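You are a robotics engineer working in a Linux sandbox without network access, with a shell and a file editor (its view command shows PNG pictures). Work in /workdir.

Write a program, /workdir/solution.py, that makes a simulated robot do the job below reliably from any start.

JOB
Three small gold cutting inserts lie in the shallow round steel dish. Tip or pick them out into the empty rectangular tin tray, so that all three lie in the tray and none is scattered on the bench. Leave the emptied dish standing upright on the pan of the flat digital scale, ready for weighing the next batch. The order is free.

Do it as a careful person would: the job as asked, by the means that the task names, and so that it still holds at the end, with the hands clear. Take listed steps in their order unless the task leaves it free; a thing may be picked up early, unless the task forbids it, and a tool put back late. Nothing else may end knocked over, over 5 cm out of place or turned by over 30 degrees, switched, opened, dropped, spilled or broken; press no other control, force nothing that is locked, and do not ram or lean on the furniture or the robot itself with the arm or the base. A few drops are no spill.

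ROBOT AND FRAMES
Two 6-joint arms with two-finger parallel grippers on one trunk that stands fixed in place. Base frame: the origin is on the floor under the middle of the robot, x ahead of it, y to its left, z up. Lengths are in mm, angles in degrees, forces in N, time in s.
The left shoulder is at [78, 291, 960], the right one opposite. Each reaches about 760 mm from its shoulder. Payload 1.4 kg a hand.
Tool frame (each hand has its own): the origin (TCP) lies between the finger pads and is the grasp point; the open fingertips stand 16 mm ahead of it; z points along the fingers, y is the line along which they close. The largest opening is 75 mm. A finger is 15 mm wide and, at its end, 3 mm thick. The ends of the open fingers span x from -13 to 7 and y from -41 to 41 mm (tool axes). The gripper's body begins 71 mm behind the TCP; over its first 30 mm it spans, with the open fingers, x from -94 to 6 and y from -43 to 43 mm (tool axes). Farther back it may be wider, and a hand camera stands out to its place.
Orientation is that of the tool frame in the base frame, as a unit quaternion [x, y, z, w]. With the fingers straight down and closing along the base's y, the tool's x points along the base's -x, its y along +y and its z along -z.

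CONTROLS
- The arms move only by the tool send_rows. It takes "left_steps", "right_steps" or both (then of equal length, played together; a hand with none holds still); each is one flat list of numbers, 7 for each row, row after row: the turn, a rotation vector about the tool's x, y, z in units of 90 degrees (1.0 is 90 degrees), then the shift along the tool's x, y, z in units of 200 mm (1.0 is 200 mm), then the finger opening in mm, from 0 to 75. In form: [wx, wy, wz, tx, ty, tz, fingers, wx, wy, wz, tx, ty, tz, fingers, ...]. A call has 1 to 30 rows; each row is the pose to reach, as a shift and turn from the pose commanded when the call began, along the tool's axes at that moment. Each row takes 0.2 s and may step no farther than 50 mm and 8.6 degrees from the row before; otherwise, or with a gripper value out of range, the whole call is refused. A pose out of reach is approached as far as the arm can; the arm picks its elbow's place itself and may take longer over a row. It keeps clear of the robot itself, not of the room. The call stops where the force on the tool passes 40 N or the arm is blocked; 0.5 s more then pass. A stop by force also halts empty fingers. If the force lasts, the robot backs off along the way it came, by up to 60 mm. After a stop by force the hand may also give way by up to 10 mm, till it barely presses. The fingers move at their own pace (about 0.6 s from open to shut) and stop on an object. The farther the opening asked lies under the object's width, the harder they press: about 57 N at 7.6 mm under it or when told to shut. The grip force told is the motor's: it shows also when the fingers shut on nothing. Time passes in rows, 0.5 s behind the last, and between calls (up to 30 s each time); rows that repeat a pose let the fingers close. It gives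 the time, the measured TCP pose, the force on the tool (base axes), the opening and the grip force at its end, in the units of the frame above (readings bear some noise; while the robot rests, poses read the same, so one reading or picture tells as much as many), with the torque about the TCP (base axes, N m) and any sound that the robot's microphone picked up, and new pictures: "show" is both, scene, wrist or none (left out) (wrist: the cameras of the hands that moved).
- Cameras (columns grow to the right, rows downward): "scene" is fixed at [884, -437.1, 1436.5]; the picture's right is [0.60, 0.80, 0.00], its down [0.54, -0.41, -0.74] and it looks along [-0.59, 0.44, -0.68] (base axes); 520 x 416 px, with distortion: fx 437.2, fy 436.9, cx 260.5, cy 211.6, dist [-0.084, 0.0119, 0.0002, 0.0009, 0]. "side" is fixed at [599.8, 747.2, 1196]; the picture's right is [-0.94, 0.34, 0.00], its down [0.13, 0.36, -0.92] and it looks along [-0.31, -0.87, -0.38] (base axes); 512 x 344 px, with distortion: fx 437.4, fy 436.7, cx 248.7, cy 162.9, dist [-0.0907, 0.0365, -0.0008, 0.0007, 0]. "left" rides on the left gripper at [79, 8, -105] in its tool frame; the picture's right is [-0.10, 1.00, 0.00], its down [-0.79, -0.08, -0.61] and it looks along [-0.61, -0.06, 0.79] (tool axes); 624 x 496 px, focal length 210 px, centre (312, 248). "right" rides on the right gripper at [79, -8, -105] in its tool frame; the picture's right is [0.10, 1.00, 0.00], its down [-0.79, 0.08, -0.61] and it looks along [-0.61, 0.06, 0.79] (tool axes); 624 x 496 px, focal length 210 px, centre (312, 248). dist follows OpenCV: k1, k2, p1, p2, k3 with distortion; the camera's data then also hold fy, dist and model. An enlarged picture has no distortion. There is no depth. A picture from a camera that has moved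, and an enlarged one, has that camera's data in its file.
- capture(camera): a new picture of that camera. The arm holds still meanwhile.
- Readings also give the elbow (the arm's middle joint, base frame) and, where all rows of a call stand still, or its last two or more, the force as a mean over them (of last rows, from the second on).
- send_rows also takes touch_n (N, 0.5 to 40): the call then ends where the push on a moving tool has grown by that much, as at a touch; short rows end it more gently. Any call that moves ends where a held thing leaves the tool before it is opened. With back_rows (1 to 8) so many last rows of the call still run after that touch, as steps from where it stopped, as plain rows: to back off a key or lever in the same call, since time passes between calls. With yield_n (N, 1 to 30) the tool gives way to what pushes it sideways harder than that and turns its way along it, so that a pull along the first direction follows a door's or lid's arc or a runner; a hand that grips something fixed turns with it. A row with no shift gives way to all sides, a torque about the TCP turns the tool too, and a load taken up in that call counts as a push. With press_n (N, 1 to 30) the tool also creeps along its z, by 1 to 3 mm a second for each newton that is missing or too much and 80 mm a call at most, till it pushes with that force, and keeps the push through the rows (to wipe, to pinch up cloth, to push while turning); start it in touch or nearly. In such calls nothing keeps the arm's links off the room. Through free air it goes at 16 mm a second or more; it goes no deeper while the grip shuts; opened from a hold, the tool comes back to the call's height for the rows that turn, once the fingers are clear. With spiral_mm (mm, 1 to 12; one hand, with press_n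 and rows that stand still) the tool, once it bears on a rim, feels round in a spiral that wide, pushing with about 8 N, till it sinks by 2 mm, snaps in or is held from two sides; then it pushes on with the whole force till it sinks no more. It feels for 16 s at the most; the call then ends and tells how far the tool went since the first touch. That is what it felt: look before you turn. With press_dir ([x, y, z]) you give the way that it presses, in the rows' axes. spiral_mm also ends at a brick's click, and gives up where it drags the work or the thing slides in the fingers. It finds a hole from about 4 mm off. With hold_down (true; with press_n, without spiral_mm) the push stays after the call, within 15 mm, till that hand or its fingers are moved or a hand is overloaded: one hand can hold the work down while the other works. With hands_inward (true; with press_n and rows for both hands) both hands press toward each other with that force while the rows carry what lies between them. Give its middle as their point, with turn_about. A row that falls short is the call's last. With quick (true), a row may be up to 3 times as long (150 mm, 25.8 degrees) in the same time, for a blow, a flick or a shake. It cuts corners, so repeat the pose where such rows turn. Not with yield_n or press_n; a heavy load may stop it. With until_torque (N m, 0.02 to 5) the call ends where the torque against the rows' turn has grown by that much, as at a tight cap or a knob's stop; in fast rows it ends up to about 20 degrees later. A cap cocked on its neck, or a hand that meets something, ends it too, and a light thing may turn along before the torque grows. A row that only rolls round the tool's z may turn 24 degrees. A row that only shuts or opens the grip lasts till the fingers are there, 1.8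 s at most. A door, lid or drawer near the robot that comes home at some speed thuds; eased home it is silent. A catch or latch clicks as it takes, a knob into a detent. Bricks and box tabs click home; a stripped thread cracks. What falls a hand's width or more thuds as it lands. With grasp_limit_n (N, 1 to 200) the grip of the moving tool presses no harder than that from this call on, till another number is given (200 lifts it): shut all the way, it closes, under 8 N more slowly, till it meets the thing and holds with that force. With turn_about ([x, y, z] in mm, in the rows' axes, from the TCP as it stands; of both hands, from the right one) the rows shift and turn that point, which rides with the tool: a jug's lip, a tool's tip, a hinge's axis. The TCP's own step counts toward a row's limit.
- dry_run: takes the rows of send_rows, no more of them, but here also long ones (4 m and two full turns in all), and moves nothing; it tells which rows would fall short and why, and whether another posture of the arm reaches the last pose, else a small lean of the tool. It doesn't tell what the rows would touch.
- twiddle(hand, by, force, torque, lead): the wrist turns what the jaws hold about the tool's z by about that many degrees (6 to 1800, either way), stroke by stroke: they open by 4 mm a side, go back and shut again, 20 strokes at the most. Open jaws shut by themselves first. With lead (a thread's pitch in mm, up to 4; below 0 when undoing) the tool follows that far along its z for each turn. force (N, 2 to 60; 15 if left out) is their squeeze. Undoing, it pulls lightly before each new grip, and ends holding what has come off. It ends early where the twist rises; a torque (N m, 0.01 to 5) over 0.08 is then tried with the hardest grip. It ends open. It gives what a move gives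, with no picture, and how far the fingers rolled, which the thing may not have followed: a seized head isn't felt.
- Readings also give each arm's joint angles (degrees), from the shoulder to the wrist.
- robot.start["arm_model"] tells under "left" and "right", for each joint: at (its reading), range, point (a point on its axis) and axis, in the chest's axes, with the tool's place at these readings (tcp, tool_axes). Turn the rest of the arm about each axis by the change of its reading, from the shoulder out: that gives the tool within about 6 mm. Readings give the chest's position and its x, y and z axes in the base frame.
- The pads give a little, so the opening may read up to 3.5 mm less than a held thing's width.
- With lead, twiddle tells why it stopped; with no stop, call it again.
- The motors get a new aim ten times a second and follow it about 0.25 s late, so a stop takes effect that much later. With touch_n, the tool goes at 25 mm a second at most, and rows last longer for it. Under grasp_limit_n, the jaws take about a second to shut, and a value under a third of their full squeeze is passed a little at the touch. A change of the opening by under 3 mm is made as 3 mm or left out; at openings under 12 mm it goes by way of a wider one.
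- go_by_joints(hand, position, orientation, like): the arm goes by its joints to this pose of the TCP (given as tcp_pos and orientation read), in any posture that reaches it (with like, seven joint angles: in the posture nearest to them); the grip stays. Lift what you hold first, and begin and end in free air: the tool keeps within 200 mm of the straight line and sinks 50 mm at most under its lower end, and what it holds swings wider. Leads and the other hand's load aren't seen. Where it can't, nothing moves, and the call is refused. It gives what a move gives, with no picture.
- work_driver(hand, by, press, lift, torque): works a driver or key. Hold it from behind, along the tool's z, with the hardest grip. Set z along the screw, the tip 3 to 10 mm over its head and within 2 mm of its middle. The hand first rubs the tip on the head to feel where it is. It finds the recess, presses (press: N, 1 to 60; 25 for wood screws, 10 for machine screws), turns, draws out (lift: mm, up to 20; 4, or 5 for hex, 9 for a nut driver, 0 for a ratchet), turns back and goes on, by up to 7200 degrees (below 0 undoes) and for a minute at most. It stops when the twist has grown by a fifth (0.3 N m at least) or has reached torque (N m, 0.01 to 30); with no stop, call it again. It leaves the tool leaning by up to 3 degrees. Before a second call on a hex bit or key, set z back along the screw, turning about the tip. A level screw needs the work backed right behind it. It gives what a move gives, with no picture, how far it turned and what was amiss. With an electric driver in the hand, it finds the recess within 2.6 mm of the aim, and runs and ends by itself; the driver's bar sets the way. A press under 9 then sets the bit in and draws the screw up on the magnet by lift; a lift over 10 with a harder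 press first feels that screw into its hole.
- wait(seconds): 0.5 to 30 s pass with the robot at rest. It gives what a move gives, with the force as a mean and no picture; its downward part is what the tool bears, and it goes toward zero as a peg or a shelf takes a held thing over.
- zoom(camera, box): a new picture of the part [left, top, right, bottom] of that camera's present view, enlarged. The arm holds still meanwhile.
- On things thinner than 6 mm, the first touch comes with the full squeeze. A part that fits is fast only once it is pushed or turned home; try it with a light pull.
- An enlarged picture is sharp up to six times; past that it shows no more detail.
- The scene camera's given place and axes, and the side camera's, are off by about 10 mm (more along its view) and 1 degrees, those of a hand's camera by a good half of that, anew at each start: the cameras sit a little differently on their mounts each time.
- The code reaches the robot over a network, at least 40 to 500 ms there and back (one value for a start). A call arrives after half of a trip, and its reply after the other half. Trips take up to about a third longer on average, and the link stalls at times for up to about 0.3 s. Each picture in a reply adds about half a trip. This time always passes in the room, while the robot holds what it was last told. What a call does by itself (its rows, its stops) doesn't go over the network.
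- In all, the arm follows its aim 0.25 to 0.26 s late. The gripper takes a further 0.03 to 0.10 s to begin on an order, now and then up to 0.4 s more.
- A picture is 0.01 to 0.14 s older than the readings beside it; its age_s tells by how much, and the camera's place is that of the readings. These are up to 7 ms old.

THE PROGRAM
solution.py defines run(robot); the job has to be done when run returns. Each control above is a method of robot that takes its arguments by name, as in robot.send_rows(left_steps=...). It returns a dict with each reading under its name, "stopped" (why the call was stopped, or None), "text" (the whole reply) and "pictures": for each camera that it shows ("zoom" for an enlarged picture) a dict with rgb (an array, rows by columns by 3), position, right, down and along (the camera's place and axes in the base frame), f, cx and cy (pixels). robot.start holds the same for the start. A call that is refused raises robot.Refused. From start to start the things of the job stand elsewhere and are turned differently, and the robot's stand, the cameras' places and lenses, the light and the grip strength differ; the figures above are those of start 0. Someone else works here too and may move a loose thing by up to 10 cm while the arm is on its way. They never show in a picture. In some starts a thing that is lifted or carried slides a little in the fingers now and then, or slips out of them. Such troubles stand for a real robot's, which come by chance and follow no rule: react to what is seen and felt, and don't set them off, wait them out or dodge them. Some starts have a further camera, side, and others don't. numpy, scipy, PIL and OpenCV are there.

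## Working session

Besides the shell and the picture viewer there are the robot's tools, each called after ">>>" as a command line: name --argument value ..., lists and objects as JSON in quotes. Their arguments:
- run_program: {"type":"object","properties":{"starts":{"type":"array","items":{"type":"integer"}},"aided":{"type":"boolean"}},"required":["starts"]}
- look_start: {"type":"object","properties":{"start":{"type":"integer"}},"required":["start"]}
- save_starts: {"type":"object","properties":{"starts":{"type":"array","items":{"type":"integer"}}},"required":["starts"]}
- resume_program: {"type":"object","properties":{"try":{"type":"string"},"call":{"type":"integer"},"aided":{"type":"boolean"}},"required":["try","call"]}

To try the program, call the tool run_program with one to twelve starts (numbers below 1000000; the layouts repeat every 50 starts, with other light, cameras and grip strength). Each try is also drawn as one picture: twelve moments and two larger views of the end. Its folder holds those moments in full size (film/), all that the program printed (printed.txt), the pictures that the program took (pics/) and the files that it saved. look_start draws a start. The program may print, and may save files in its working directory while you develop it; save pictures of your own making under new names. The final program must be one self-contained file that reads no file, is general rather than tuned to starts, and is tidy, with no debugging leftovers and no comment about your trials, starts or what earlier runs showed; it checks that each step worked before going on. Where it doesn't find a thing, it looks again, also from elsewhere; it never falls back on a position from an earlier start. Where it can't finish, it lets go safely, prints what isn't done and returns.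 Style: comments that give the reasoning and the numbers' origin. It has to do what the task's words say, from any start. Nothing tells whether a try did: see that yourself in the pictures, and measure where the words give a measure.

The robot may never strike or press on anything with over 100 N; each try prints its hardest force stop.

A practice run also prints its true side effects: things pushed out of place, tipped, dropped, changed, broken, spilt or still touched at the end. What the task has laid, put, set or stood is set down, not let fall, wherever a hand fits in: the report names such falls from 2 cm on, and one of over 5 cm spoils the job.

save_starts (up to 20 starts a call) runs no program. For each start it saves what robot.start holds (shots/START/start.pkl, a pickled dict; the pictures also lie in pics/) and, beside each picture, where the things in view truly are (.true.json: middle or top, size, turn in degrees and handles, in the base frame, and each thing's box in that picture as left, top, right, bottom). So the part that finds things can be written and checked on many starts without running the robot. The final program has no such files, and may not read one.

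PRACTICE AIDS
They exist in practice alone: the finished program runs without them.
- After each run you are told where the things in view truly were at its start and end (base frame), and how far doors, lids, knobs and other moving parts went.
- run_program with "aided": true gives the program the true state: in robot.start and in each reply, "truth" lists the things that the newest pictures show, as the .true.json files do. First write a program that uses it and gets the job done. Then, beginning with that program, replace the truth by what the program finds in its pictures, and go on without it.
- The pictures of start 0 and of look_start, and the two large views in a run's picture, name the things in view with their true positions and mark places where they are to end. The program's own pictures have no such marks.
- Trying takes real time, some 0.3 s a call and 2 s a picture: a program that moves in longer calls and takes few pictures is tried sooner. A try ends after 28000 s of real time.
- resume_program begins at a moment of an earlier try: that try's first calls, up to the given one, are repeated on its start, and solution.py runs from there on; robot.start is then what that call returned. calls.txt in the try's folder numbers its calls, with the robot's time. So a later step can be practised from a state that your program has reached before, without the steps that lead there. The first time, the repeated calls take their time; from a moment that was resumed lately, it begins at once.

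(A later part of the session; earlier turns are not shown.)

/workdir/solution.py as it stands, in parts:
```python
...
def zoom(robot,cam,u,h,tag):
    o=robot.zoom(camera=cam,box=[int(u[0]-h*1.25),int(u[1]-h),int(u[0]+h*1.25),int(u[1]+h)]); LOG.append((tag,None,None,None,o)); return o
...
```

View /workdir/view/a.png

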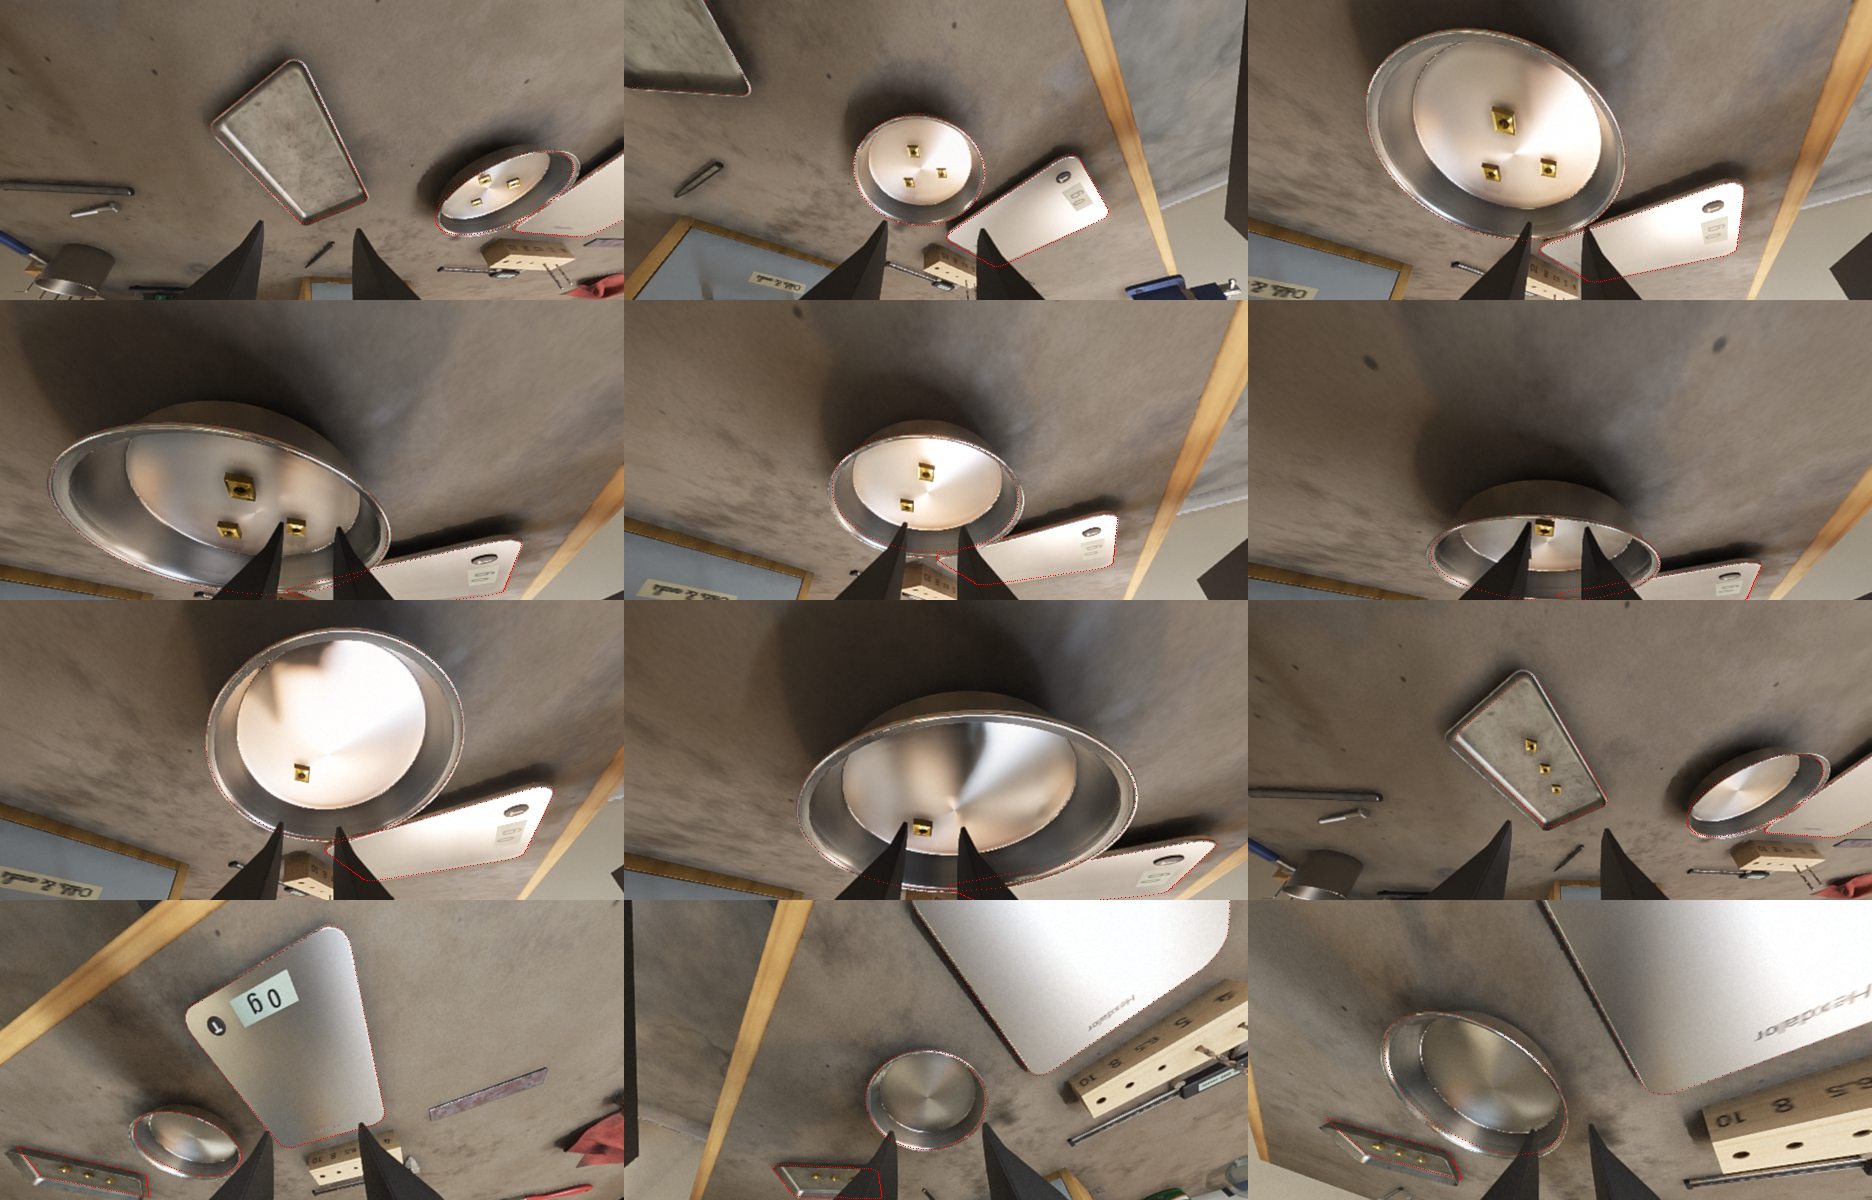

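```bash
cd /workdir; mkdir -p src; cat > dev/arm1.py <<'E'
import numpy as np, pickle
from scipy.spatial.transform import Rotation
np.set_printoptions(precision=1,suppress=True,linewidth=200)
TIP=np.array([0,0,16.])
def turn(v): return Rotation.from_rotvec(v,degrees=True).as_matrix()
def turn_of(R): return Rotation.from_matrix(R).as_rotvec(degrees=True)
def attitude(heading,lean,cant=0): return turn([0,0,heading])@turn([cant,0,0])@turn([0,-lean,0])@np.diag([-1.,1,-1])
LOG=[]
class Arm:
    def __init__(self,robot,side):
        self.robot,self.side=robot,side
        m=robot.start['arm_model'][side]
        self.real=[i for i,(lo,hi) in enumerate(m['range']) if hi>lo]
        self.home,self.range,self.points,self.axes=(np.array(m[k])[self.real] for k in('at','range','point','axis'))
        chest=np.array(robot.start['chest position']); self.points=self.points+chest
        self.R0=np.array(m['tool_axes']).T; self.R0=Rotation.from_matrix(self.R0).as_matrix(); self.tip0=m['tcp']+chest+self.R0@TIP
        self.read(robot.start); self.aim=self.q.copy(); self.opening=75
        slack=np.array([.2,.7,.7,.5,.2,.2]); self.lag=np.array([-slack,slack]); self.goalR=self.R
    def read(self,o):
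        s=self.side; self.o=o
        self.q=np.array(o[s+'_joint angles'])[self.real]; self.R=Rotation.from_quat(o[s+'_orientation']).as_matrix()
        self.tip=o[s+'_tcp_pos']+self.R@TIP; self.width=o[s+'_width']; self.force=np.array(o[s+'_contact_force'])
    def forward(self,q):
        R,t,A,P=np.eye(3),np.zeros(3),[],[]
        for axis,point,Q in zip(self.axes,self.points,turn(self.axes*(q-self.home)[:,None])):
            A.append(R@axis);P.append(R@point+t); t,R=t+R@(point-Q@point),R@Q
        tip=R@self.tip0+t
        return tip,R@self.R0,np.hstack([np.cross(A,tip-np.array(P)),200*np.array(A)]).T
    def inverse(self,tip,R,q=None):
        q=self.q if q is None else q
        for _ in range(40):
            p,Q,J=self.forward(q); e=np.r_[tip-p,200*np.radians(turn_of(R@Q.T))]
            if np.linalg.norm(e)<0.05: break
            dq=np.degrees(np.linalg.solve(J.T@J+50*np.eye(6),J.T@e)); q=q+dq*min(1,20/np.abs(dq).max())
            q=np.clip(q,self.range[:,0]+2,self.range[:,1]-2); q[2]=max(q[2],26)
        return q,np.linalg.norm(e)
    def bearing(self,p): return np.degrees(np.arctan2(p[1]-self.points[0,1],p[0]-self.points[0,0]))
    def lean_for(self,pts,heading,cant=0,least=20):
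        for lean in range(least,52,2):
            r=[self.inverse(np.array(p),attitude(heading,lean,cant),self.home) for p in pts]
            if all(e<1 and q[2]>38 and q[3]<84 for q,e in r): break
        return lean
    def send(self,path,tag='',**kw):
        p0,R0,_=self.forward(self.aim); c0=p0-R0@TIP; rows=[]
        for q in path:
            p,R,_=self.forward(q); rows+=[*turn_of(R0.T@R)/90,*R0.T@(p-R@TIP-c0)/200,self.opening]
        o=self.robot.send_rows(**{self.side+'_steps':[float(x) for x in rows]},**kw)
        self.read(o); self.aim=path[-1]
        if o['stopped'] or 'out of reach' in o['text']: print('STOP',o['text']); self.aim=self.q.copy()
        LOG.append((tag,self.side,o))
        return o
    def move(self,tip,R=None,opening=None,pace=20,learn=True,tag='',**kw):
        R=self.goalR if R is None else R; self.goalR=R; tip=np.array(tip,float)
        if opening is not None: self.opening=opening
        d=tip-self.tip; rv=turn_of(R@self.R.T)
        n=int(min(28,max(np.linalg.norm(d)/pace,np.linalg.norm(rv)/(pace/5))))+2
        q=self.q; edge=self.q.copy(); lead=self.aim-self.q; want=lead.copy(); path=[]; way=np.zeros(6,int)-1; q0=self.q
        for i in range(1,n+1):
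            s=(1-np.cos(np.pi*i/n))/2
            q,e=self.inverse(self.tip+s*d,turn(s*rv)@self.R,q)
            moved=np.abs(q-edge)>0.08; way=np.where(moved,q>edge,way); edge=np.where(moved,q,edge)
            want=np.where(moved,self.lag[way,range(6)],want)
            path.append(np.clip(q+want,self.range[:,0]+.3,self.range[:,1]-.3))
        o=self.send(path,tag,**kw)
        if learn:
            for j in range(6):
                if way[j]>=0 and abs(self.q[j]-q0[j])>0.5: self.lag[way[j],j]+=0.35*(self.aim[j]-self.q[j]-self.lag[way[j],j])
        print(tag,n,'goal',tip,'err',self.tip-tip,'dq',self.q-q,'F',self.force,'w',self.width,'ikerr %.0f'%e)
        return o
    def grip(self,opening,tag='',**kw):
        self.opening=opening; o=self.send([self.aim]*3,tag,**kw); print(tag,'tip',self.tip,'F',self.force,'w',self.width); return o
E
cp dev/arm1.py solution.py; cat >> solution.py <<'E'
def run(robot):
    a=Arm(robot,'right'); b=Arm(robot,'left')
    b.move([300,330,980],attitude(0,10))
    for p in ([450,-200,880],[554,30,880],[430,-20,880]):
        p=np.array(p,float); h=a.bearing(p)+10; l=a.lean_for([p,p-[0,0,40]],h); print('lean',l)
        a.move(p+[0,0,0],attitude(h,l),tag='go'); a.move(p,tag='again')
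        a.move(p-[0,0,15],pace=8,tag='dn15')
        for k in range(1,8): a.move(p-[0,0,15+3*k],learn=False,tag='dn3')
        p=p-[0,0,36]
        for d in ([4,0,0],[0,4,0],[-4,0,0],[0,-4,0],[0,0,2],[0,0,-3],[0,0,30]):
            p=p+d; a.move(p,pace=8,tag=str(d))
        print(a.lag)
E
```

```text
(no output)
```

>>> run_program --starts '[1,2]'

```text
start 1: the program ran to its end; ended at 62 s after 52 calls; force stops 0; side effects: none; picture: runs/006_start1/film.png
truly, at the start (base frame, mm): carbide turning insert middle [515.0, 52.0, 796.0], turned -90.0 degrees; tin tray top [559.0, -216.0, 783.0], turned 156.0 degrees; carbide turning insert middle [515.0, 8.0, 796.0], turned -90.0 degrees; carbide turning insert middle [554.0, 30.0, 796.0], turned -90.0 degrees; steel parts dish middle [530.0, 30.0, 801.0], turned -90.0 degrees; parts scale pan top [518.0, 230.0, 798.0], turned -90.0 degrees; parts scale tare button middle [414.0, 175.0, 799.0], slid to -0.0 (shut 0.0, open 2.0); tin tray middle [559.0, -216.0, 789.0], turned 156.0 degrees; parts scale middle [500.0, 230.0, 789.0], turned -90.0 degrees
truly, at the end (base frame, mm): carbide turning insert middle [515.0, 52.0, 796.0], turned -90.0 degrees; tin tray top [559.0, -216.0, 783.0], turned 156.0 degrees; carbide turning insert middle [515.0, 8.0, 796.0], turned -90.0 degrees; carbide turning insert middle [554.0, 30.0, 796.0], turned -90.0 degrees; steel parts dish middle [530.0, 30.0, 801.0], turned -90.0 degrees; parts scale pan top [518.0, 230.0, 798.0], turned -90.0 degrees; parts scale tare button middle [414.0, 175.0, 799.0], slid to -0.0 (shut 0.0, open 2.0); tin tray middle [559.0, -216.0, 789.0], turned 156.0 degrees; parts scale middle [500.0, 230.0, 789.0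], turned -90.0 degrees; centre punch middle [750.0, -181.0, 785.0], turned -22.0 degrees; drill stand middle [675.0, 250.0, 800.0], turned -90.0 degrees; 5 mm twist drill bit middle [675.0, 280.0, 833.0], turned -145.0 degrees; 4 mm twist drill bit middle [675.0, 310.0, 827.0], turned 90.0 degrees; flat steel bar middle [635.0, 450.0, 782.0], turned -85.0 degrees
truly, parts that move: parts scale tare button slides from 0 (shut) to 2 (open) mm: -0 at the start, -0 to -0 on the way, -0 at the end; caliper slider slides from 0 (shut) to 140 (open) mm: 0 at the start, 0 to 0 on the way, 0 at the end
1.9 -2.1 -2.8] dq [-0.  -0.1  0.7 -0.   0.2 -0. ] F [-8.7 -5.3 -2.7] w 75.0 ikerr 0
[0, 0, -3] 2 goal [554.  30. 843.] err [2.2 1.2 1.7] dq [-0.  -0.1 -0.  -0.6 -0.   0.3] F [-8.  -4.6 -1.2] w 75.0 ikerr 0
[0, 0, 30] 5 goal [554.  30. 873.] err [2.1 0.7 4.1] dq [-0.1 -0.7  0.8 -0.8 -0.2 -0.2] F [-5.3 -3.1 -0.9] w 75.0 ikerr 0
[[-0.1 -0.8 -0.6 -0.1 -0.2 -0.2]
 [ 0.2  0.8  0.1  0.6  0.2  0.2]]
lean 20
go 8 goal [430. -20. 880.] err [-0.2 -0.1  1. ] dq [-0.1  0.3 -0.7  0.8 -0.2  0.1] F [7.2 5.7 1.2] w 75.0 ikerr 0
again 2 goal [430. -20. 880.] err [ 0.4 -0.4  0.4] dq [-0.   0.3 -0.5  0.5  0.1  0.1] F [4.5 2.3 0.5] w 75.0 ikerr 0
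dn15 3 goal [430. -20. 865.] err [-1.4 -1.5 -0.4] dq [ 0.1 -0.1  0.1  0.4  0.2 -0.3] F [2.3 1.  1.4] w 75.0 ikerr 0
dn3 2 goal [430. -20. 862.] err [-0.4 -0.4 -0.7] dq [-0.   0.1 -0.   0.2 -0.1 -0.2] F [ 0.6 -0.1  1.8] w 75.0 ikerr 0
dn3 2 goal [430. -20. 859.] err [-0.1 -0.7 -0.7] dq [ 0.1  0.2 -0.2  0.4  0.1 -0.3] F [-1.8 -1.2  0.7] w 75.0 ikerr 0
dn3 2 goal [430. -20. 856.] err [ 0.8 -0.4  1.6] dq [-0.  -0.  -0.4  0.4  0.1  0.1] F [-3.2 -2.9  2.1] w 75.0 ikerr 0
dn3 2 goal [430. -20. 853.] err [-0.7 -0.3 -2.1] dq [ 0.1  0.2  0.  -0.   0.1  0.1] F [ 0.3 -0.4  1.9] w 75.0 ikerr 0
dn3 2 goal [430. -20. 850.] err [ 0.5 -0.3 -2.1] dq [-0.   0.2  0.1 -0.2  0.1 -0. ] F [3.2 2.8 3. ] w 75.0 ikerr 0
dn3 2 goal [430. -20. 847.] err [ 0.1 -0.6 -0.1] dq [-0.   0.1 -0.1  0.1  0.1  0.1] F [0.3 0.2 1.4] w 75.0 ikerr 0
dn3 2 goal [430. -20. 844.] err [-0.9  0.1 -1.3] dq [ 0.1  0.1  0.3 -0.2  0.1  0.1] F [0.9 0.7 1. ] w 75.0 ikerr 0
[4, 0, 0] 2 goal [434. -20. 844.] err [-0.9 -0.4  0.1] dq [ 0.1 -0.1 -0.   0.3  0.2  0.1] F [-5.5 -2.3 -0.4] w 75.0 ikerr 0
[0, 4, 0] 2 goal [434. -16. 844.] err [0.  0.5 0.4] dq [ 0.   0.  -0.2  0.2 -0.1  0.1] F [-4.7 -4.  -0.8] w 75.0 ikerr 0
[-4, 0, 0] 2 goal [430. -16. 844.] err [ 1.3 -0.5 -1.5] dq [-0.2  0.6 -0.6  0.4 -0.1 -0.2] F [ 3.8  3.5 -0.5] w 75.0 ikerr 0
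[0, -4, 0] 2 goal [430. -20. 844.] err [ 0.1 -2.2 -2.6] dq [-0.2  0.4 -0.1  0.2 -0.  -0.2] F [ 4.   3.2 -0.9] w 75.0 ikerr 0
[0, 0, 2] 2 goal [430. -20. 846.] err [ 0.3  0.  -0.5] dq [ 0.1  0.3 -0.4  0.3  0.3 -0.2] F [-0.4 -2.1 -2.4] w 75.0 ikerr 0
[0, 0, -3] 2 goal [430. -20. 843.] err [-0.5  0.3  0.3] dq [ 0.1  0.1 -0.2  0.2 -0.  -0.1] F [4.4 4.3 0. ] w 75.0 ikerr 0
[0, 0, 30] 5 goal [430. -20. 873.] err [-0.4 -0.8 -1.3] dq [-0.   0.3 -0.1  0.3 -0.  -0.2] F [-0.2 -0.5 -2.8] w 75.0 ikerr 0
[[-0.1 -1.1 -0.3 -0.4 -0.2 -0.2]
 [ 0.3  0.8  0.6  0.4  0.3  0.2]]

start 2: the program ran to its end; ended at 66 s after 52 calls; force stops 0; side effects: none; picture: runs/006_start2/film.png
truly, at the start (base frame, mm): carbide turning insert middle [515.0, 2.0, 796.0], turned -90.0 degrees; tin tray top [578.0, -301.0, 783.0], turned -70.0 degrees; carbide turning insert middle [515.0, -42.0, 796.0], turned -90.0 degrees; carbide turning insert middle [554.0, -20.0, 796.0], turned -90.0 degrees; steel parts dish middle [530.0, -20.0, 801.0], turned -90.0 degrees; parts scale pan top [518.0, 180.0, 798.0], turned -90.0 degrees; parts scale tare button middle [414.0, 125.0, 799.0], slid to -0.0 (shut 0.0, open 2.0); parts scale middle [500.0, 180.0, 789.0], turned -90.0 degrees; tin tray middle [578.0, -301.0, 789.0], turned -70.0 degrees
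truly, at the end (base frame, mm): carbide turning insert middle [515.0, 2.0, 796.0], turned -90.0 degrees; tin tray top [578.0, -301.0, 783.0], turned -70.0 degrees; carbide turning insert middle [515.0, -42.0, 796.0], turned -90.0 degrees; carbide turning insert middle [554.0, -20.0, 796.0], turned -90.0 degrees; steel parts dish middle [530.0, -20.0, 801.0], turned -90.0 degrees; parts scale pan top [518.0, 180.0, 798.0], turned -90.0 degrees; parts scale tare button middle [414.0, 125.0, 799.0], slid to -0.0 (shut 0.0, open 2.0); parts scale middle [500.0, 180.0, 789.0], turned -90.0 degrees; tin tray middle [578.0, -301.0, 789.0], turned -70.0 degrees; drill stand middle [675.0, 200.0, 800.0], turned -90.0 degrees; 5 mm twist drill bit middle [675.0, 230.0, 833.0], turned -145.0 degrees; 4 mm twist drill bit middle [675.0, 260.0, 827.0], turned 90.0 degrees; centre punch middle [750.0, -231.0, 785.0], turned -22.0 degrees; flat steel bar middle [635.0, 400.0, 782.0], turned -85.0 degrees; digital caliper middle [770.0, 195.0, 784.0], turned -90.0 degrees
truly, parts that move: parts scale tare button slides from 0 (shut) to 2 (open) mm: -0 at the start, -0 to -0 on the way, -0 at the end; caliper slider slides from 0 (shut) to 140 (open) mm: 0 at the start, 0 to 0 on the way, 0 at the end
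err [ 0.2 -0.1  1. ] dq [-0.   0.1 -0.4  0.3 -0.1 -0.2] F [-1.5 -0.8 -1.6] w 75.0 ikerr 0
[0, 0, -3] 2 goal [554.  30. 843.] err [ 1.7 -0.3  2.1] dq [-0.  -0.1 -0.  -0.2  0.3  0.1] F [3.2 1.  0.1] w 75.0 ikerr 0
[0, 0, 30] 5 goal [554.  30. 873.] err [ 1.2  0.3 -3.8] dq [-0.   0.7 -0.4 -0.1 -0.1 -0.1] F [-4.5 -2.9 -0.8] w 75.0 ikerr 0
[[-0.1 -0.9 -0.1 -0.2 -0.2 -0.2]
 [ 0.2  0.3  0.3  0.2  0.2  0.2]]
lean 20
go 8 goal [430. -20. 880.] err [2.2 0.7 0.8] dq [-0.1  0.4 -0.7  0.2 -0.1 -0. ] F [4.2 3.5 0.2] w 75.0 ikerr 0
again 2 goal [430. -20. 880.] err [0.  0.4 0.8] dq [ 0.1 -0.  -0.2  0.1  0.1 -0. ] F [7.8 3.8 0.4] w 75.0 ikerr 0
dn15 3 goal [430. -20. 865.] err [-1.  -0.1  2. ] dq [ 0.1 -0.5  0.3 -0.1  0.1 -0. ] F [ 0.  -0.1  1.5] w 75.0 ikerr 0
dn3 2 goal [430. -20. 862.] err [-1.1 -0.3  1.8] dq [ 0.1 -0.7  0.7 -0.3  0.2  0.3] F [-0.2 -0.2  1.7] w 75.0 ikerr 0
dn3 2 goal [430. -20. 859.] err [0.5 1.2 2.1] dq [ 0.1 -0.3  0.2 -0.3  0.1  0.1] F [-5.3 -3.9  0.5] w 75.0 ikerr 0
dn3 2 goal [430. -20. 856.] err [0.4 0.3 1.9] dq [-0.  -0.2 -0.2  0.2 -0.2 -0.1] F [0.7 0.9 3.1] w 75.0 ikerr 0
dn3 2 goal [430. -20. 853.] err [-0.5 -0.2  0.4] dq [-0.  -0.4  0.5 -0.4 -0.1  0.1] F [-1.2  0.   0.7] w 75.0 ikerr 0
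dn3 2 goal [430. -20. 850.] err [-1.   0.  -0.2] dq [ 0.1  0.  -0.1  0.2 -0.1  0.1] F [-1.4 -0.6  0. ] w 75.0 ikerr 0
dn3 2 goal [430. -20. 847.] err [ 0.1 -0.7 -0.5] dq [-0.  -0.1  0.4 -0.4 -0.1  0.1] F [0.6 1.3 1.4] w 75.0 ikerr 0
dn3 2 goal [430. -20. 844.] err [ 0.  -1.2  1.5] dq [-0.1 -0.2  0.   0.2 -0.1  0.1] F [-6.2 -3.8 -0.3] w 75.0 ikerr 0
[4, 0, 0] 2 goal [434. -20. 844.] err [-0.1 -0.4  0.9] dq [ 0.1 -0.1  0.   0.1  0.3  0.1] F [-4.3 -2.4  0. ] w 75.0 ikerr 0
[0, 4, 0] 2 goal [434. -16. 844.] err [-1.   1.   0.7] dq [ 0.1 -0.3  0.3 -0.2 -0.2  0.1] F [1.5 0.3 0.8] w 75.0 ikerr 0
[-4, 0, 0] 2 goal [430. -16. 844.] err [-0.9  0.3 -0.9] dq [ 0.2  0.   0.1 -0.1  0.1 -0.1] F [ 4.1  1.4 -0.7] w 75.0 ikerr 0
[0, -4, 0] 2 goal [430. -20. 844.] err [-0.8  0.7  1. ] dq [ 0.2 -0.1  0.   0.1  0.1 -0. ] F [-1.6  1.4 -0.4] w 75.0 ikerr 0
[0, 0, 2] 2 goal [430. -20. 846.] err [-1.2  0.8  0.2] dq [ 0.2 -0.   0.1  0.   0.1  0.1] F [ 2.4  1.1 -0.9] w 75.0 ikerr 0
[0, 0, -3] 2 goal [430. -20. 843.] err [0.3 1.2 2.3] dq [ 0.1 -0.2 -0.1  0.1 -0.1 -0. ] F [2.4 1.9 1. ] w 75.0 ikerr 0
[0, 0, 30] 5 goal [430. -20. 873.] err [-0.1 -0.7 -0.8] dq [-0.  -0.2  0.6 -0.5 -0.  -0. ] F [-1.6 -0.5 -2.9] w 75.0 ikerr 0
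[[-0.1 -0.9 -0.4 -0.2 -0.2 -0.2]
 [ 0.2  0.3  0.4  0.3  0.2  0.2]]
```

```bash
cd /workdir; grep -A11 'lean 3' runs/006_start1/printed.txt runs/006_start2/printed.txt -h | cut -c1-150; cat runs/006_start*/printed.txt | python3 -c "
import sys,re,numpy as np
E=np.array([[float(x) for x in re.search(r'err \[([^\]]*)\]',l).group(1).split()] for l in sys.stdin if ' err [' in l]);print(E.std(0),abs(E).max(0))"
```

```text
lean 32
go 14 goal [554.  30. 880.] err [ 0.6 -0.   2.9] dq [-0.  -0.4  0.2 -0.1  0.1  0.5] F [-8.  -5.6 -2.4] w 75.0 ikerr 0
again 2 goal [554.  30. 880.] err [0.7 1.3 2.8] dq [-0.  -0.  -0.4  0.2 -0.2  0.1] F [-2.6 -1.9  0.3] w 75.0 ikerr 0
dn15 4 goal [554.  30. 865.] err [-2.1  0.  -5.9] dq [ 0.2  0.2  0.6 -0.2  0.2 -0. ] F [ 3.4  0.8 -1.7] w 75.0 ikerr 0
dn3 2 goal [554.  30. 862.] err [ 1.8  0.3 -0.6] dq [-0.   0.2 -0.1 -0.3  0.1 -0.1] F [6.5 4.4 0.5] w 75.0 ikerr 0
dn3 2 goal [554.  30. 859.] err [ 1.   1.1 -0.2] dq [-0.   0.2 -0.1 -0.3 -0.2 -0. ] F [13.2  8.3  1.3] w 75.0 ikerr 0
dn3 2 goal [554.  30. 856.] err [ 0.6 -0.1 -0.7] dq [-0.   0.1 -0.  -0.1  0.1  0.2] F [8.7 5.9 1.4] w 75.0 ikerr 0
dn3 2 goal [554.  30. 853.] err [ 1.9 -1.2  1.9] dq [-0.1  0.1 -0.6  0.3  0.2 -0.1] F [-9.3 -6.4 -1.6] w 75.0 ikerr 0
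dn3 2 goal [554.  30. 850.] err [1.1 1.6 4.5] dq [ 0.1 -0.2 -0.7  0.3 -0.   0.1] F [7.3 4.5 1.4] w 75.0 ikerr 0
dn3 2 goal [554.  30. 847.] err [-0.6  0.8 -1. ] dq [ 0.1 -0.   0.2 -0.2 -0.   0.1] F [-2.8 -2.2  0.6] w 75.0 ikerr 0
dn3 2 goal [554.  30. 844.] err [0.5 1.  1.4] dq [ 0.1  0.  -0.3  0.1 -0.   0.1] F [1.6 1.1 0.7] w 75.0 ikerr 0
[4, 0, 0] 2 goal [558.  30. 844.] err [ 0.3 -0.3  0.2] dq [-0.   0.2 -0.5  0.5  0.1 -0.4] F [-4.7 -2.1 -0.4] w 75.0 ikerr 0
--
lean 32
go 14 goal [554.  30. 880.] err [-0.4  0.6  2.1] dq [ 0.1 -0.2  0.   0.1  0.1  0. ] F [1.7 0.6 0.4] w 75.0 ikerr 0
again 2 goal [554.  30. 880.] err [1.4 1.  2.3] dq [ 0.1  0.5 -1.3  0.5 -0.   0. ] F [-5.  -3.3  0.5] w 75.0 ikerr 0
dn15 4 goal [554.  30. 865.] err [ 0.5 -0.6 -0.1] dq [-0.   0.3 -0.5  0.4 -0.  -0.2] F [-0.6 -0.4  0.1] w 75.0 ikerr 0
dn3 2 goal [554.  30. 862.] err [-0.3  0.4  0.4] dq [ 0.1  0.1 -0.4  0.3 -0.  -0.1] F [5.4 2.3 0.2] w 75.0 ikerr 0
dn3 2 goal [554.  30. 859.] err [-0.6 -1.3 -2.7] dq [-0.1 -0.1  0.8 -0.4 -0.   0.1] F [8.4 4.7 0.4] w 75.0 ikerr 0
dn3 2 goal [554.  30. 856.] err [2.  2.4 0.6] dq [ 0.1 -0.   0.3 -1.  -0.  -0.1] F [2.7 1.9 0.8] w 75.0 ikerr 0
dn3 2 goal [554.  30. 853.] err [-4.7 -2.2 -6.2] dq [ 0.1 -0.   1.1  0.1  0.1 -0.2] F [-6.6 -4.5 -0.1] w 75.0 ikerr 0
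dn3 2 goal [554.  30. 850.] err [0.2 0.8 1. ] dq [ 0.1  0.  -0.3  0.2  0.1 -0.2] F [-7.1 -4.7 -0.6] w 75.0 ikerr 0
dn3 2 goal [554.  30. 847.] err [-0.1  0.5 -0.5] dq [ 0.1 -0.1  0.4 -0.4 -0.   0.1] F [7.8 4.2 1.4] w 75.0 ikerr 0
dn3 2 goal [554.  30. 844.] err [ 0.3 -0.9 -0.9] dq [-0.  -0.1  0.3 -0.3  0.1 -0.1] F [-9.1 -6.7 -0.9] w 75.0 ikerr 0
[4, 0, 0] 2 goal [558.  30. 844.] err [-0.4  0.9  4.1] dq [ 0.1 -0.3 -0.3  0.5  0.1  0. ] F [-7.6 -4.5 -1. ] w 75.0 ikerr 0
[1.28615142 0.92205673 2.00777243] [4.7 2.4 6.2]
```

```bash
cd /workdir; python3 - <<'E'
s=open('dev/arm1.py').read()
i=s.index("    def move(self"); j=s.index("    def grip(")
s=s[:i]+'''    def move(self,tip,R=None,opening=None,pace=20,learn=True,tag='',**kw):
        p0,R0,_=self.forward(self.goal); R=R0 if R is None else R; tip=np.array(tip,float)
        if opening is not None: self.opening=opening
        d=tip-p0; rv=turn_of(R@R0.T)
        n=int(min(24,max(np.linalg.norm(d)/pace,np.linalg.norm(rv)/(pace/5))))+2
        q=self.goal; lead=self.aim-self.goal; path=[]; q0=self.q
        for i in range(1,30):
            s=(1-np.cos(np.pi*min(1,i/n)))/2
            q,e=self.inverse(p0+s*d,turn(s*rv)@R0,q)
            flip=(q-self.edge)*(2*self.way-1)<-0.12; self.way=np.where(flip,1-self.way,self.way)
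            self.edge=np.where((q-self.edge)*(2*self.way-1)>0,q,self.edge)
            want=self.lag[self.way,range(6)]; lead=lead+np.clip(want-lead,-0.6,0.6)
            path.append(np.clip(q+lead,self.range[:,0]+.3,self.range[:,1]-.3))
            if i>=n and np.allclose(lead,want): break
        self.goal=q
        o=self.send(path,tag,**kw)
        if learn:
            for j in range(6):
                if (self.q[j]-q0[j])*(2*self.way[j]-1)>1: self.lag[self.way[j],j]+=0.3*(self.aim[j]-self.q[j]-self.lag[self.way[j],j])
        print(tag,len(path),'goal',tip,'err',self.tip-tip,'dq',self.q-q,'F',self.force,'w',self.width,'ikerr %.0f'%e)
        return o
    def lower(self,xy,floor,tag='dn'):
        goal=self.forward(self.goal)[0]; free=[0.0]
        while goal[2]>floor-20:
            z=self.tip[2]; step=max(3,min(15,(z-floor-7)))
            goal=goal+[*(0.6*(xy[:2]-self.tip[:2])*(z-floor>4)),-step]
            self.move(goal,pace=5,learn=False,tag=tag); behind=self.tip[2]-goal[2]
            if z-self.tip[2]>0.5*step: free.append(behind)
            elif behind>np.median(free[-3:])+4 and z-self.tip[2]<1: print('TOUCH',self.tip,'floor',floor); return True
        print('NO TOUCH')
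        return False
'''+s[j:]
s=s.replace("self.aim=self.q.copy(); self.opening=75","self.aim=self.goal=self.edge=self.q.copy(); self.way=np.zeros(6,int); self.opening=75")
s=s.replace("print('STOP',o['text']); self.aim=self.q.copy()","print('STOP',o['text']); self.aim=self.goal=self.edge=self.q.copy()")
s=s.replace("slack=np.array([.2,.7,.7,.5,.2,.2])","slack=np.array([.15,.7,.5,.35,.2,.2])")
open('dev/arm1.py','w').write(s)
E
cat > dev/collect.py <<'E'
def unit(a): return np.array([np.cos(np.radians(a)),np.sin(np.radians(a)),0])
def run(robot):
  def shot(a,tag,box=None):
    o=robot.zoom(camera=a.side,box=box) if box else robot.capture(camera=a.side)
    LOG.append((tag,a.side,{**a.o,**o})); return o
  def find(o,n,k='centre'): return [t for t in o['truth'] if t['name']==n and k in t]
  try:
    LOG.append(('start','',robot.start))
    a=Arm(robot,'right'); b=Arm(robot,'left')
    def survey(a,h,tag,r=400,z=970,lean=24):
        p=a.points[0]+r*unit(h); p[2]=z
        return a.move(p,attitude(h,lean),opening=60,show='wrist',tag=tag)
    b.move([300,350,980],attitude(5,10))
    o=survey(a,18,'survey')
    shot(a,'tips',[222,180,402,323])
    d=np.array(find(o,'steel parts dish')[0]['centre']); tr=find(o,'tin tray')[0]; t=np.array(tr['centre'])
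    ins=[np.array(i['centre']) for i in find(o,'carbide turning insert')]
    for k,i in enumerate(ins):
        az=50; h=np.array([i[0],i[1],838]); l=a.lean_for([h+[0,0,8]],az); print('lean',l)
        a.move(h,attitude(az,l),opening=36,tag='hover')
        o=shot(a,'hoverz',[162,30,462,268])
        now=[np.array(x['centre']) for x in find(o,'carbide turning insert')]
        if now: i=min(now,key=lambda x:np.linalg.norm(x-i))
        a.lower(i,794)
        shot(a,'lowz',[242,175,382,286])
        a.grip(0,tag='close',grasp_limit_n=20)
        a.move([*a.tip[:2],842],pace=8,tag='lift')
        if k==0: shot(a,'heldz',[242,175,382,286])
        ya=tr['yaw']; g=t+(k-1)*35*unit(ya); g[2]=838; az=a.bearing(g)
        o=a.move(g,attitude(az,a.lean_for([g],az)),show='wrist',tag='tray')
        if find(o,'tin tray'):
            tr=find(o,'tin tray')[0]; t=np.array(tr['centre']); g=t+(k-1)*35*unit(tr['yaw'])
        a.lower(g,783)
        a.move(a.tip+[0,0,1],learn=False,tag='relieve')
        a.grip(22,tag='open')
        a.move([*a.tip[:2],845],pace=10,tag='up')
    survey(a,18,'survey2')
    a.move([300,-350,980],attitude(-5,10))
    o=survey(b,-25,'survey')
    shot(b,'tips',[222,180,402,323])
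    d=np.array(find(o,'steel parts dish')[0]['centre']); pan=np.array(find(o,'parts scale pan','top')[0]['top'])
    az=b.bearing(d)+7; g=d+70*unit(az+90); g[2]=805
    l=b.lean_for([g+[0,0,45]],az,-10); R=attitude(az,l,-10); print('lean',l)
    b.move(g+[0,0,40],R,opening=36,show='wrist',tag='rimhover')
    b.move(g+[0,0,20],pace=6,tag='rim'); b.move(g,pace=6,tag='rim')
    shot(b,'rimlow')
    b.grip(0,tag='close',grasp_limit_n=200)
    z0=b.tip[2]
    b.move(b.tip+[0,0,40],pace=6,tag='lift',show='wrist')
    az2=b.bearing(pan)+7; g2=pan+70*unit(az2+90); g2[2]=z0+40
    b.move(g2,attitude(az2,l,-10),pace=12,show='wrist',tag='overscale')
    b.lower(g2,z0+18)
    b.grip(30,tag='open')
    b.move(b.tip+[0,0,50],pace=8,tag='up',show='wrist')
    survey(b,-25,'survey2')
  finally:
    pickle.dump(LOG,open('log.pkl','wb'))
E
cat dev/arm1.py dev/collect.py > solution.py; cat >> solution.py <<'E'
_run=run
def run(robot):
    import sys,io
    old=sys.stdout; sys.stdout=buf=io.StringIO()
    try: _run(robot)
    finally:
        sys.stdout=old; open('out.txt','w').write(buf.getvalue())
E
```

```text
(no output)
```

>>> run_program --starts '[1,2,3,5]' --aided true

```text
start 1: the program ran to its end; ended at 128 s after 78 calls; force stops 0; side effects: none; picture: runs/007_start1/film.png
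truly, at the start (base frame, mm): carbide turning insert middle [515.0, 52.0, 796.0], turned -90.0 degrees; tin tray top [559.0, -216.0, 783.0], turned 156.0 degrees; carbide turning insert middle [515.0, 8.0, 796.0], turned -90.0 degrees; carbide turning insert middle [554.0, 30.0, 796.0], turned -90.0 degrees; steel parts dish middle [530.0, 30.0, 801.0], turned -90.0 degrees; parts scale pan top [518.0, 230.0, 798.0], turned -90.0 degrees; parts scale tare button middle [414.0, 175.0, 799.0], slid to -0.0 (shut 0.0, open 2.0); tin tray middle [559.0, -216.0, 789.0], turned 156.0 degrees; parts scale middle [500.0, 230.0, 789.0], turned -90.0 degrees
truly, at the end (base frame, mm): carbide turning insert middle [595.0, -230.0, 786.0], turned -135.0 degrees; tin tray top [559.0, -214.0, 783.0], turned 156.0 degrees; carbide turning insert middle [509.0, 214.0, 814.0], turned -72.0 degrees; carbide turning insert middle [526.0, -204.0, 786.0], turned -136.0 degrees; steel parts dish middle [517.0, 240.0, 819.0], turned -72.0 degrees; parts scale pan top [518.0, 230.0, 798.0], turned -90.0 degrees; parts scale tare button middle [414.0, 175.0, 799.0], slid to -0.0 (shut 0.0, open 2.0); parts scale middle [500.0, 230.0, 789.0], turned -90.0 degrees; 5 mm twist drill bit middle [675.0, 280.0, 833.0], turned -145.0 degrees; drill stand middle [675.0, 250.0, 800.0], turned -90.0 degrees; 4 mm twist drill bit middle [675.0, 310.0, 827.0], turned 90.0 degrees; tin tray middle [559.0, -214.0, 789.0], turned 156.0 degrees; cut-off axle rod middle [605.0, -550.0, 786.0], turned -87.0 degrees; digital caliper middle [770.0, 245.0, 784.0], turned -90.0 degrees; flat steel bar middle [635.0, 450.0, 782.0], turned -85.0 degrees
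truly, parts that move: parts scale tare button slides from 0 (shut) to 2 (open) mm: -0 at the start, -0 to -0 on the way, -0 at the end; caliper slider slides from 0 (shut) to 140 (open) mm: 0 at the start, 0 to 0 on the way, 0 at the end; left tool rest slides from 0 (shut) to 14 (open) mm: 0 at the start, 0 to 0 on the way, 0 at the end; left eye shield turns from 0 (shut) to 95 (open) degrees: -0 at the start, -0 to -0 on the way, -0 at the end; left tool rest knob turns from 0 (shut) to 90 (open) degrees: 0 at the start, 0 to 0 on the way, 0 at the end

start 2: the program ran to its end; ended at 159 s after 97 calls; force stops 0; side effects: none; picture: runs/007_start2/film.png
truly, at the start (base frame, mm): carbide turning insert middle [515.0, 2.0, 796.0], turned -90.0 degrees; tin tray top [578.0, -301.0, 783.0], turned -70.0 degrees; carbide turning insert middle [515.0, -42.0, 796.0], turned -90.0 degrees; carbide turning insert middle [554.0, -20.0, 796.0], turned -90.0 degrees; steel parts dish middle [530.0, -20.0, 801.0], turned -90.0 degrees; parts scale pan top [518.0, 180.0, 798.0], turned -90.0 degrees; parts scale tare button middle [414.0, 125.0, 799.0], slid to -0.0 (shut 0.0, open 2.0); parts scale middle [500.0, 180.0, 789.0], turned -90.0 degrees; tin tray middle [578.0, -301.0, 789.0], turned -70.0 degrees
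truly, at the end (base frame, mm): carbide turning insert middle [564.0, -267.0, 786.0], turned -137.0 degrees; tin tray top [578.0, -301.0, 783.0], turned -70.0 degrees; carbide turning insert middle [575.0, -300.0, 786.0], turned -140.0 degrees; carbide turning insert middle [587.0, -334.0, 786.0], turned -144.0 degrees; steel parts dish middle [514.0, 188.0, 819.0], turned -75.0 degrees; parts scale pan top [518.0, 181.0, 798.0], turned -90.0 degrees; parts scale tare button middle [414.0, 126.0, 799.0], slid to -0.0 (shut 0.0, open 2.0); parts scale middle [500.0, 181.0, 789.0], turned -90.0 degrees; 5 mm twist drill bit middle [675.0, 230.0, 833.0], turned -145.0 degrees; drill stand middle [675.0, 200.0, 800.0], turned -90.0 degrees; 4 mm twist drill bit middle [675.0, 260.0, 827.0], turned 90.0 degrees; tin tray middle [578.0, -301.0, 789.0], turned -70.0 degrees; flat steel bar middle [635.0, 400.0, 782.0], turned -85.0 degrees; digital caliper middle [770.0, 195.0, 784.0], turned -90.0 degrees; caliper slider middle [779.0, 262.0, 787.0], slid to 0.0 (shut 0.0, open 140.0)
truly, parts that move: parts scale tare button slides from 0 (shut) to 2 (open) mm: -0 at the start, -0 to -0 on the way, -0 at the end; caliper slider slides from 0 (shut) to 140 (open) mm: 0 at the start, 0 to 0 on the way, 0 at the end; left tool rest slides from 0 (shut) to 14 (open) mm: 0 at the start, 0 to 0 on the way, 0 at the end; left eye shield turns from 0 (shut) to 95 (open) degrees: -0 at the start, -0 to -0 on the way, -0 at the end; left tool rest knob turns from 0 (shut) to 90 (open) degrees: 0 at the start, 0 to 0 on the way, 0 at the end

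start 3: the program ran to its end; ended at 143 s after 88 calls; force stops 0; side effects: none; picture: runs/007_start3/film.png
truly, at the start (base frame, mm): carbide turning insert middle [415.0, 2.0, 796.0], turned -90.0 degrees; tin tray top [446.0, -345.0, 783.0], turned -179.0 degrees; carbide turning insert middle [415.0, -42.0, 796.0], turned -90.0 degrees; carbide turning insert middle [454.0, -20.0, 796.0], turned -90.0 degrees; steel parts dish middle [430.0, -20.0, 801.0], turned -90.0 degrees; parts scale pan top [418.0, 180.0, 798.0], turned -90.0 degrees; parts scale tare button middle [314.0, 125.0, 799.0], slid to -0.0 (shut 0.0, open 2.0); parts scale middle [400.0, 180.0, 789.0], turned -90.0 degrees; tin tray middle [446.0, -345.0, 789.0], turned -179.0 degrees; 5 mm twist drill bit middle [575.0, 230.0, 833.0], turned -145.0 degrees; drill stand middle [575.0, 200.0, 800.0], turned -90.0 degrees; 4 mm twist drill bit middle [575.0, 260.0, 827.0], turned 90.0 degrees; centre punch middle [650.0, -230.0, 785.0], turned -22.0 degrees; flat steel bar middle [535.0, 400.0, 782.0], turned -85.0 degrees; digital caliper middle [670.0, 195.0, 784.0], turned -90.0 degrees; caliper slider middle [679.0, 262.0, 787.0], slid to 0.0 (shut 0.0, open 140.0)
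truly, at the end (base frame, mm): carbide turning insert middle [480.0, -343.0, 786.0], turned -145.0 degrees; tin tray top [446.0, -345.0, 783.0], turned -179.0 degrees; carbide turning insert middle [446.0, -344.0, 786.0], turned -147.0 degrees; carbide turning insert middle [410.0, -345.0, 786.0], turned -147.0 degrees; steel parts dish middle [423.0, 187.0, 819.0], turned -67.0 degrees; parts scale pan top [418.0, 180.0, 798.0], turned -90.0 degrees; parts scale middle [400.0, 180.0, 789.0], turned -90.0 degrees; parts scale tare button middle [314.0, 125.0, 799.0], slid to -0.0 (shut 0.0, open 2.0); 5 mm twist drill bit middle [575.0, 230.0, 833.0], turned -145.0 degrees; drill stand middle [575.0, 200.0, 800.0], turned -90.0 degrees; 4 mm twist drill bit middle [575.0, 260.0, 827.0], turned 90.0 degrees; tin tray middle [446.0, -345.0, 789.0], turned -179.0 degrees; digital caliper middle [670.0, 195.0, 784.0], turned -90.0 degrees; flat steel bar middle [535.0, 400.0, 782.0], turned -85.0 degrees; caliper slider middle [679.0, 262.0, 787.0], slid to 0.0 (shut 0.0, open 140.0); cut-off axle rod middle [505.0, -600.0, 786.0], turned -87.0 degrees
truly, parts that move: parts scale tare button slides from 0 (shut) to 2 (open) mm: -0 at the start, -0 to -0 on the way, -0 at the end; caliper slider slides from 0 (shut) to 140 (open) mm: 0 at the start, 0 to 0 on the way, 0 at the end; left tool rest slides from 0 (shut) to 14 (open) mm: 0 at the start, 0 to 0 on the way, 0 at the end

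start 5: the program ran to its end; ended at 175 s after 102 calls; force stops 0; side effects: none; picture: runs/007_start5/film.png
truly, at the start (base frame, mm): carbide turning insert middle [515.0, -48.0, 796.0], turned -90.0 degrees; tin tray top [570.0, -345.0, 783.0], turned -107.0 degrees; carbide turning insert middle [515.0, -92.0, 796.0], turned -90.0 degrees; carbide turning insert middle [554.0, -70.0, 796.0], turned -90.0 degrees; steel parts dish middle [530.0, -70.0, 801.0], turned -90.0 degrees; parts scale pan top [518.0, 130.0, 798.0], turned -90.0 degrees; parts scale tare button middle [414.0, 75.0, 799.0], slid to -0.0 (shut 0.0, open 2.0); parts scale middle [500.0, 130.0, 789.0], turned -90.0 degrees; tin tray middle [570.0, -345.0, 789.0], turned -107.0 degrees
truly, at the end (base frame, mm): carbide turning insert middle [578.0, -313.0, 786.0], turned -140.0 degrees; tin tray top [570.0, -345.0, 783.0], turned -107.0 degrees; carbide turning insert middle [565.0, -348.0, 786.0], turned -144.0 degrees; carbide turning insert middle [558.0, -381.0, 786.0], turned -147.0 degrees; steel parts dish middle [510.0, 135.0, 819.0], turned -80.0 degrees; parts scale pan top [518.0, 133.0, 798.0], turned -90.0 degrees; parts scale tare button middle [414.0, 78.0, 799.0], slid to -0.0 (shut 0.0, open 2.0); parts scale middle [500.0, 133.0, 789.0], turned -90.0 degrees; 5 mm twist drill bit middle [675.0, 180.0, 833.0], turned -145.0 degrees; 4 mm twist drill bit middle [675.0, 210.0, 827.0], turned 90.0 degrees; drill stand middle [675.0, 150.0, 800.0], turned -90.0 degrees; tin tray middle [570.0, -345.0, 789.0], turned -107.0 degrees; flat steel bar middle [635.0, 350.0, 782.0], turned -85.0 degrees; digital caliper middle [770.0, 145.0, 784.0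], turned -90.0 degrees; caliper slider middle [779.0, 212.0, 787.0], slid to 0.0 (shut 0.0, open 140.0)
truly, parts that move: parts scale tare button slides from 0 (shut) to 2 (open) mm: -0 at the start, -0 to -0 on the way, -0 at the end; caliper slider slides from 0 (shut) to 140 (open) mm: 0 at the start, 0 to 0 on the way, 0 at the end; left tool rest slides from 0 (shut) to 14 (open) mm: 0 at the start, 0 to 0 on the way, 0 at the end; left eye shield turns from 0 (shut) to 95 (open) degrees: -0 at the start, -0 to -0 on the way, -0 at the end; left tool rest knob turns from 0 (shut) to 90 (open) degrees: 0 at the start, 0 to 0 on the way, 0 at the end
```

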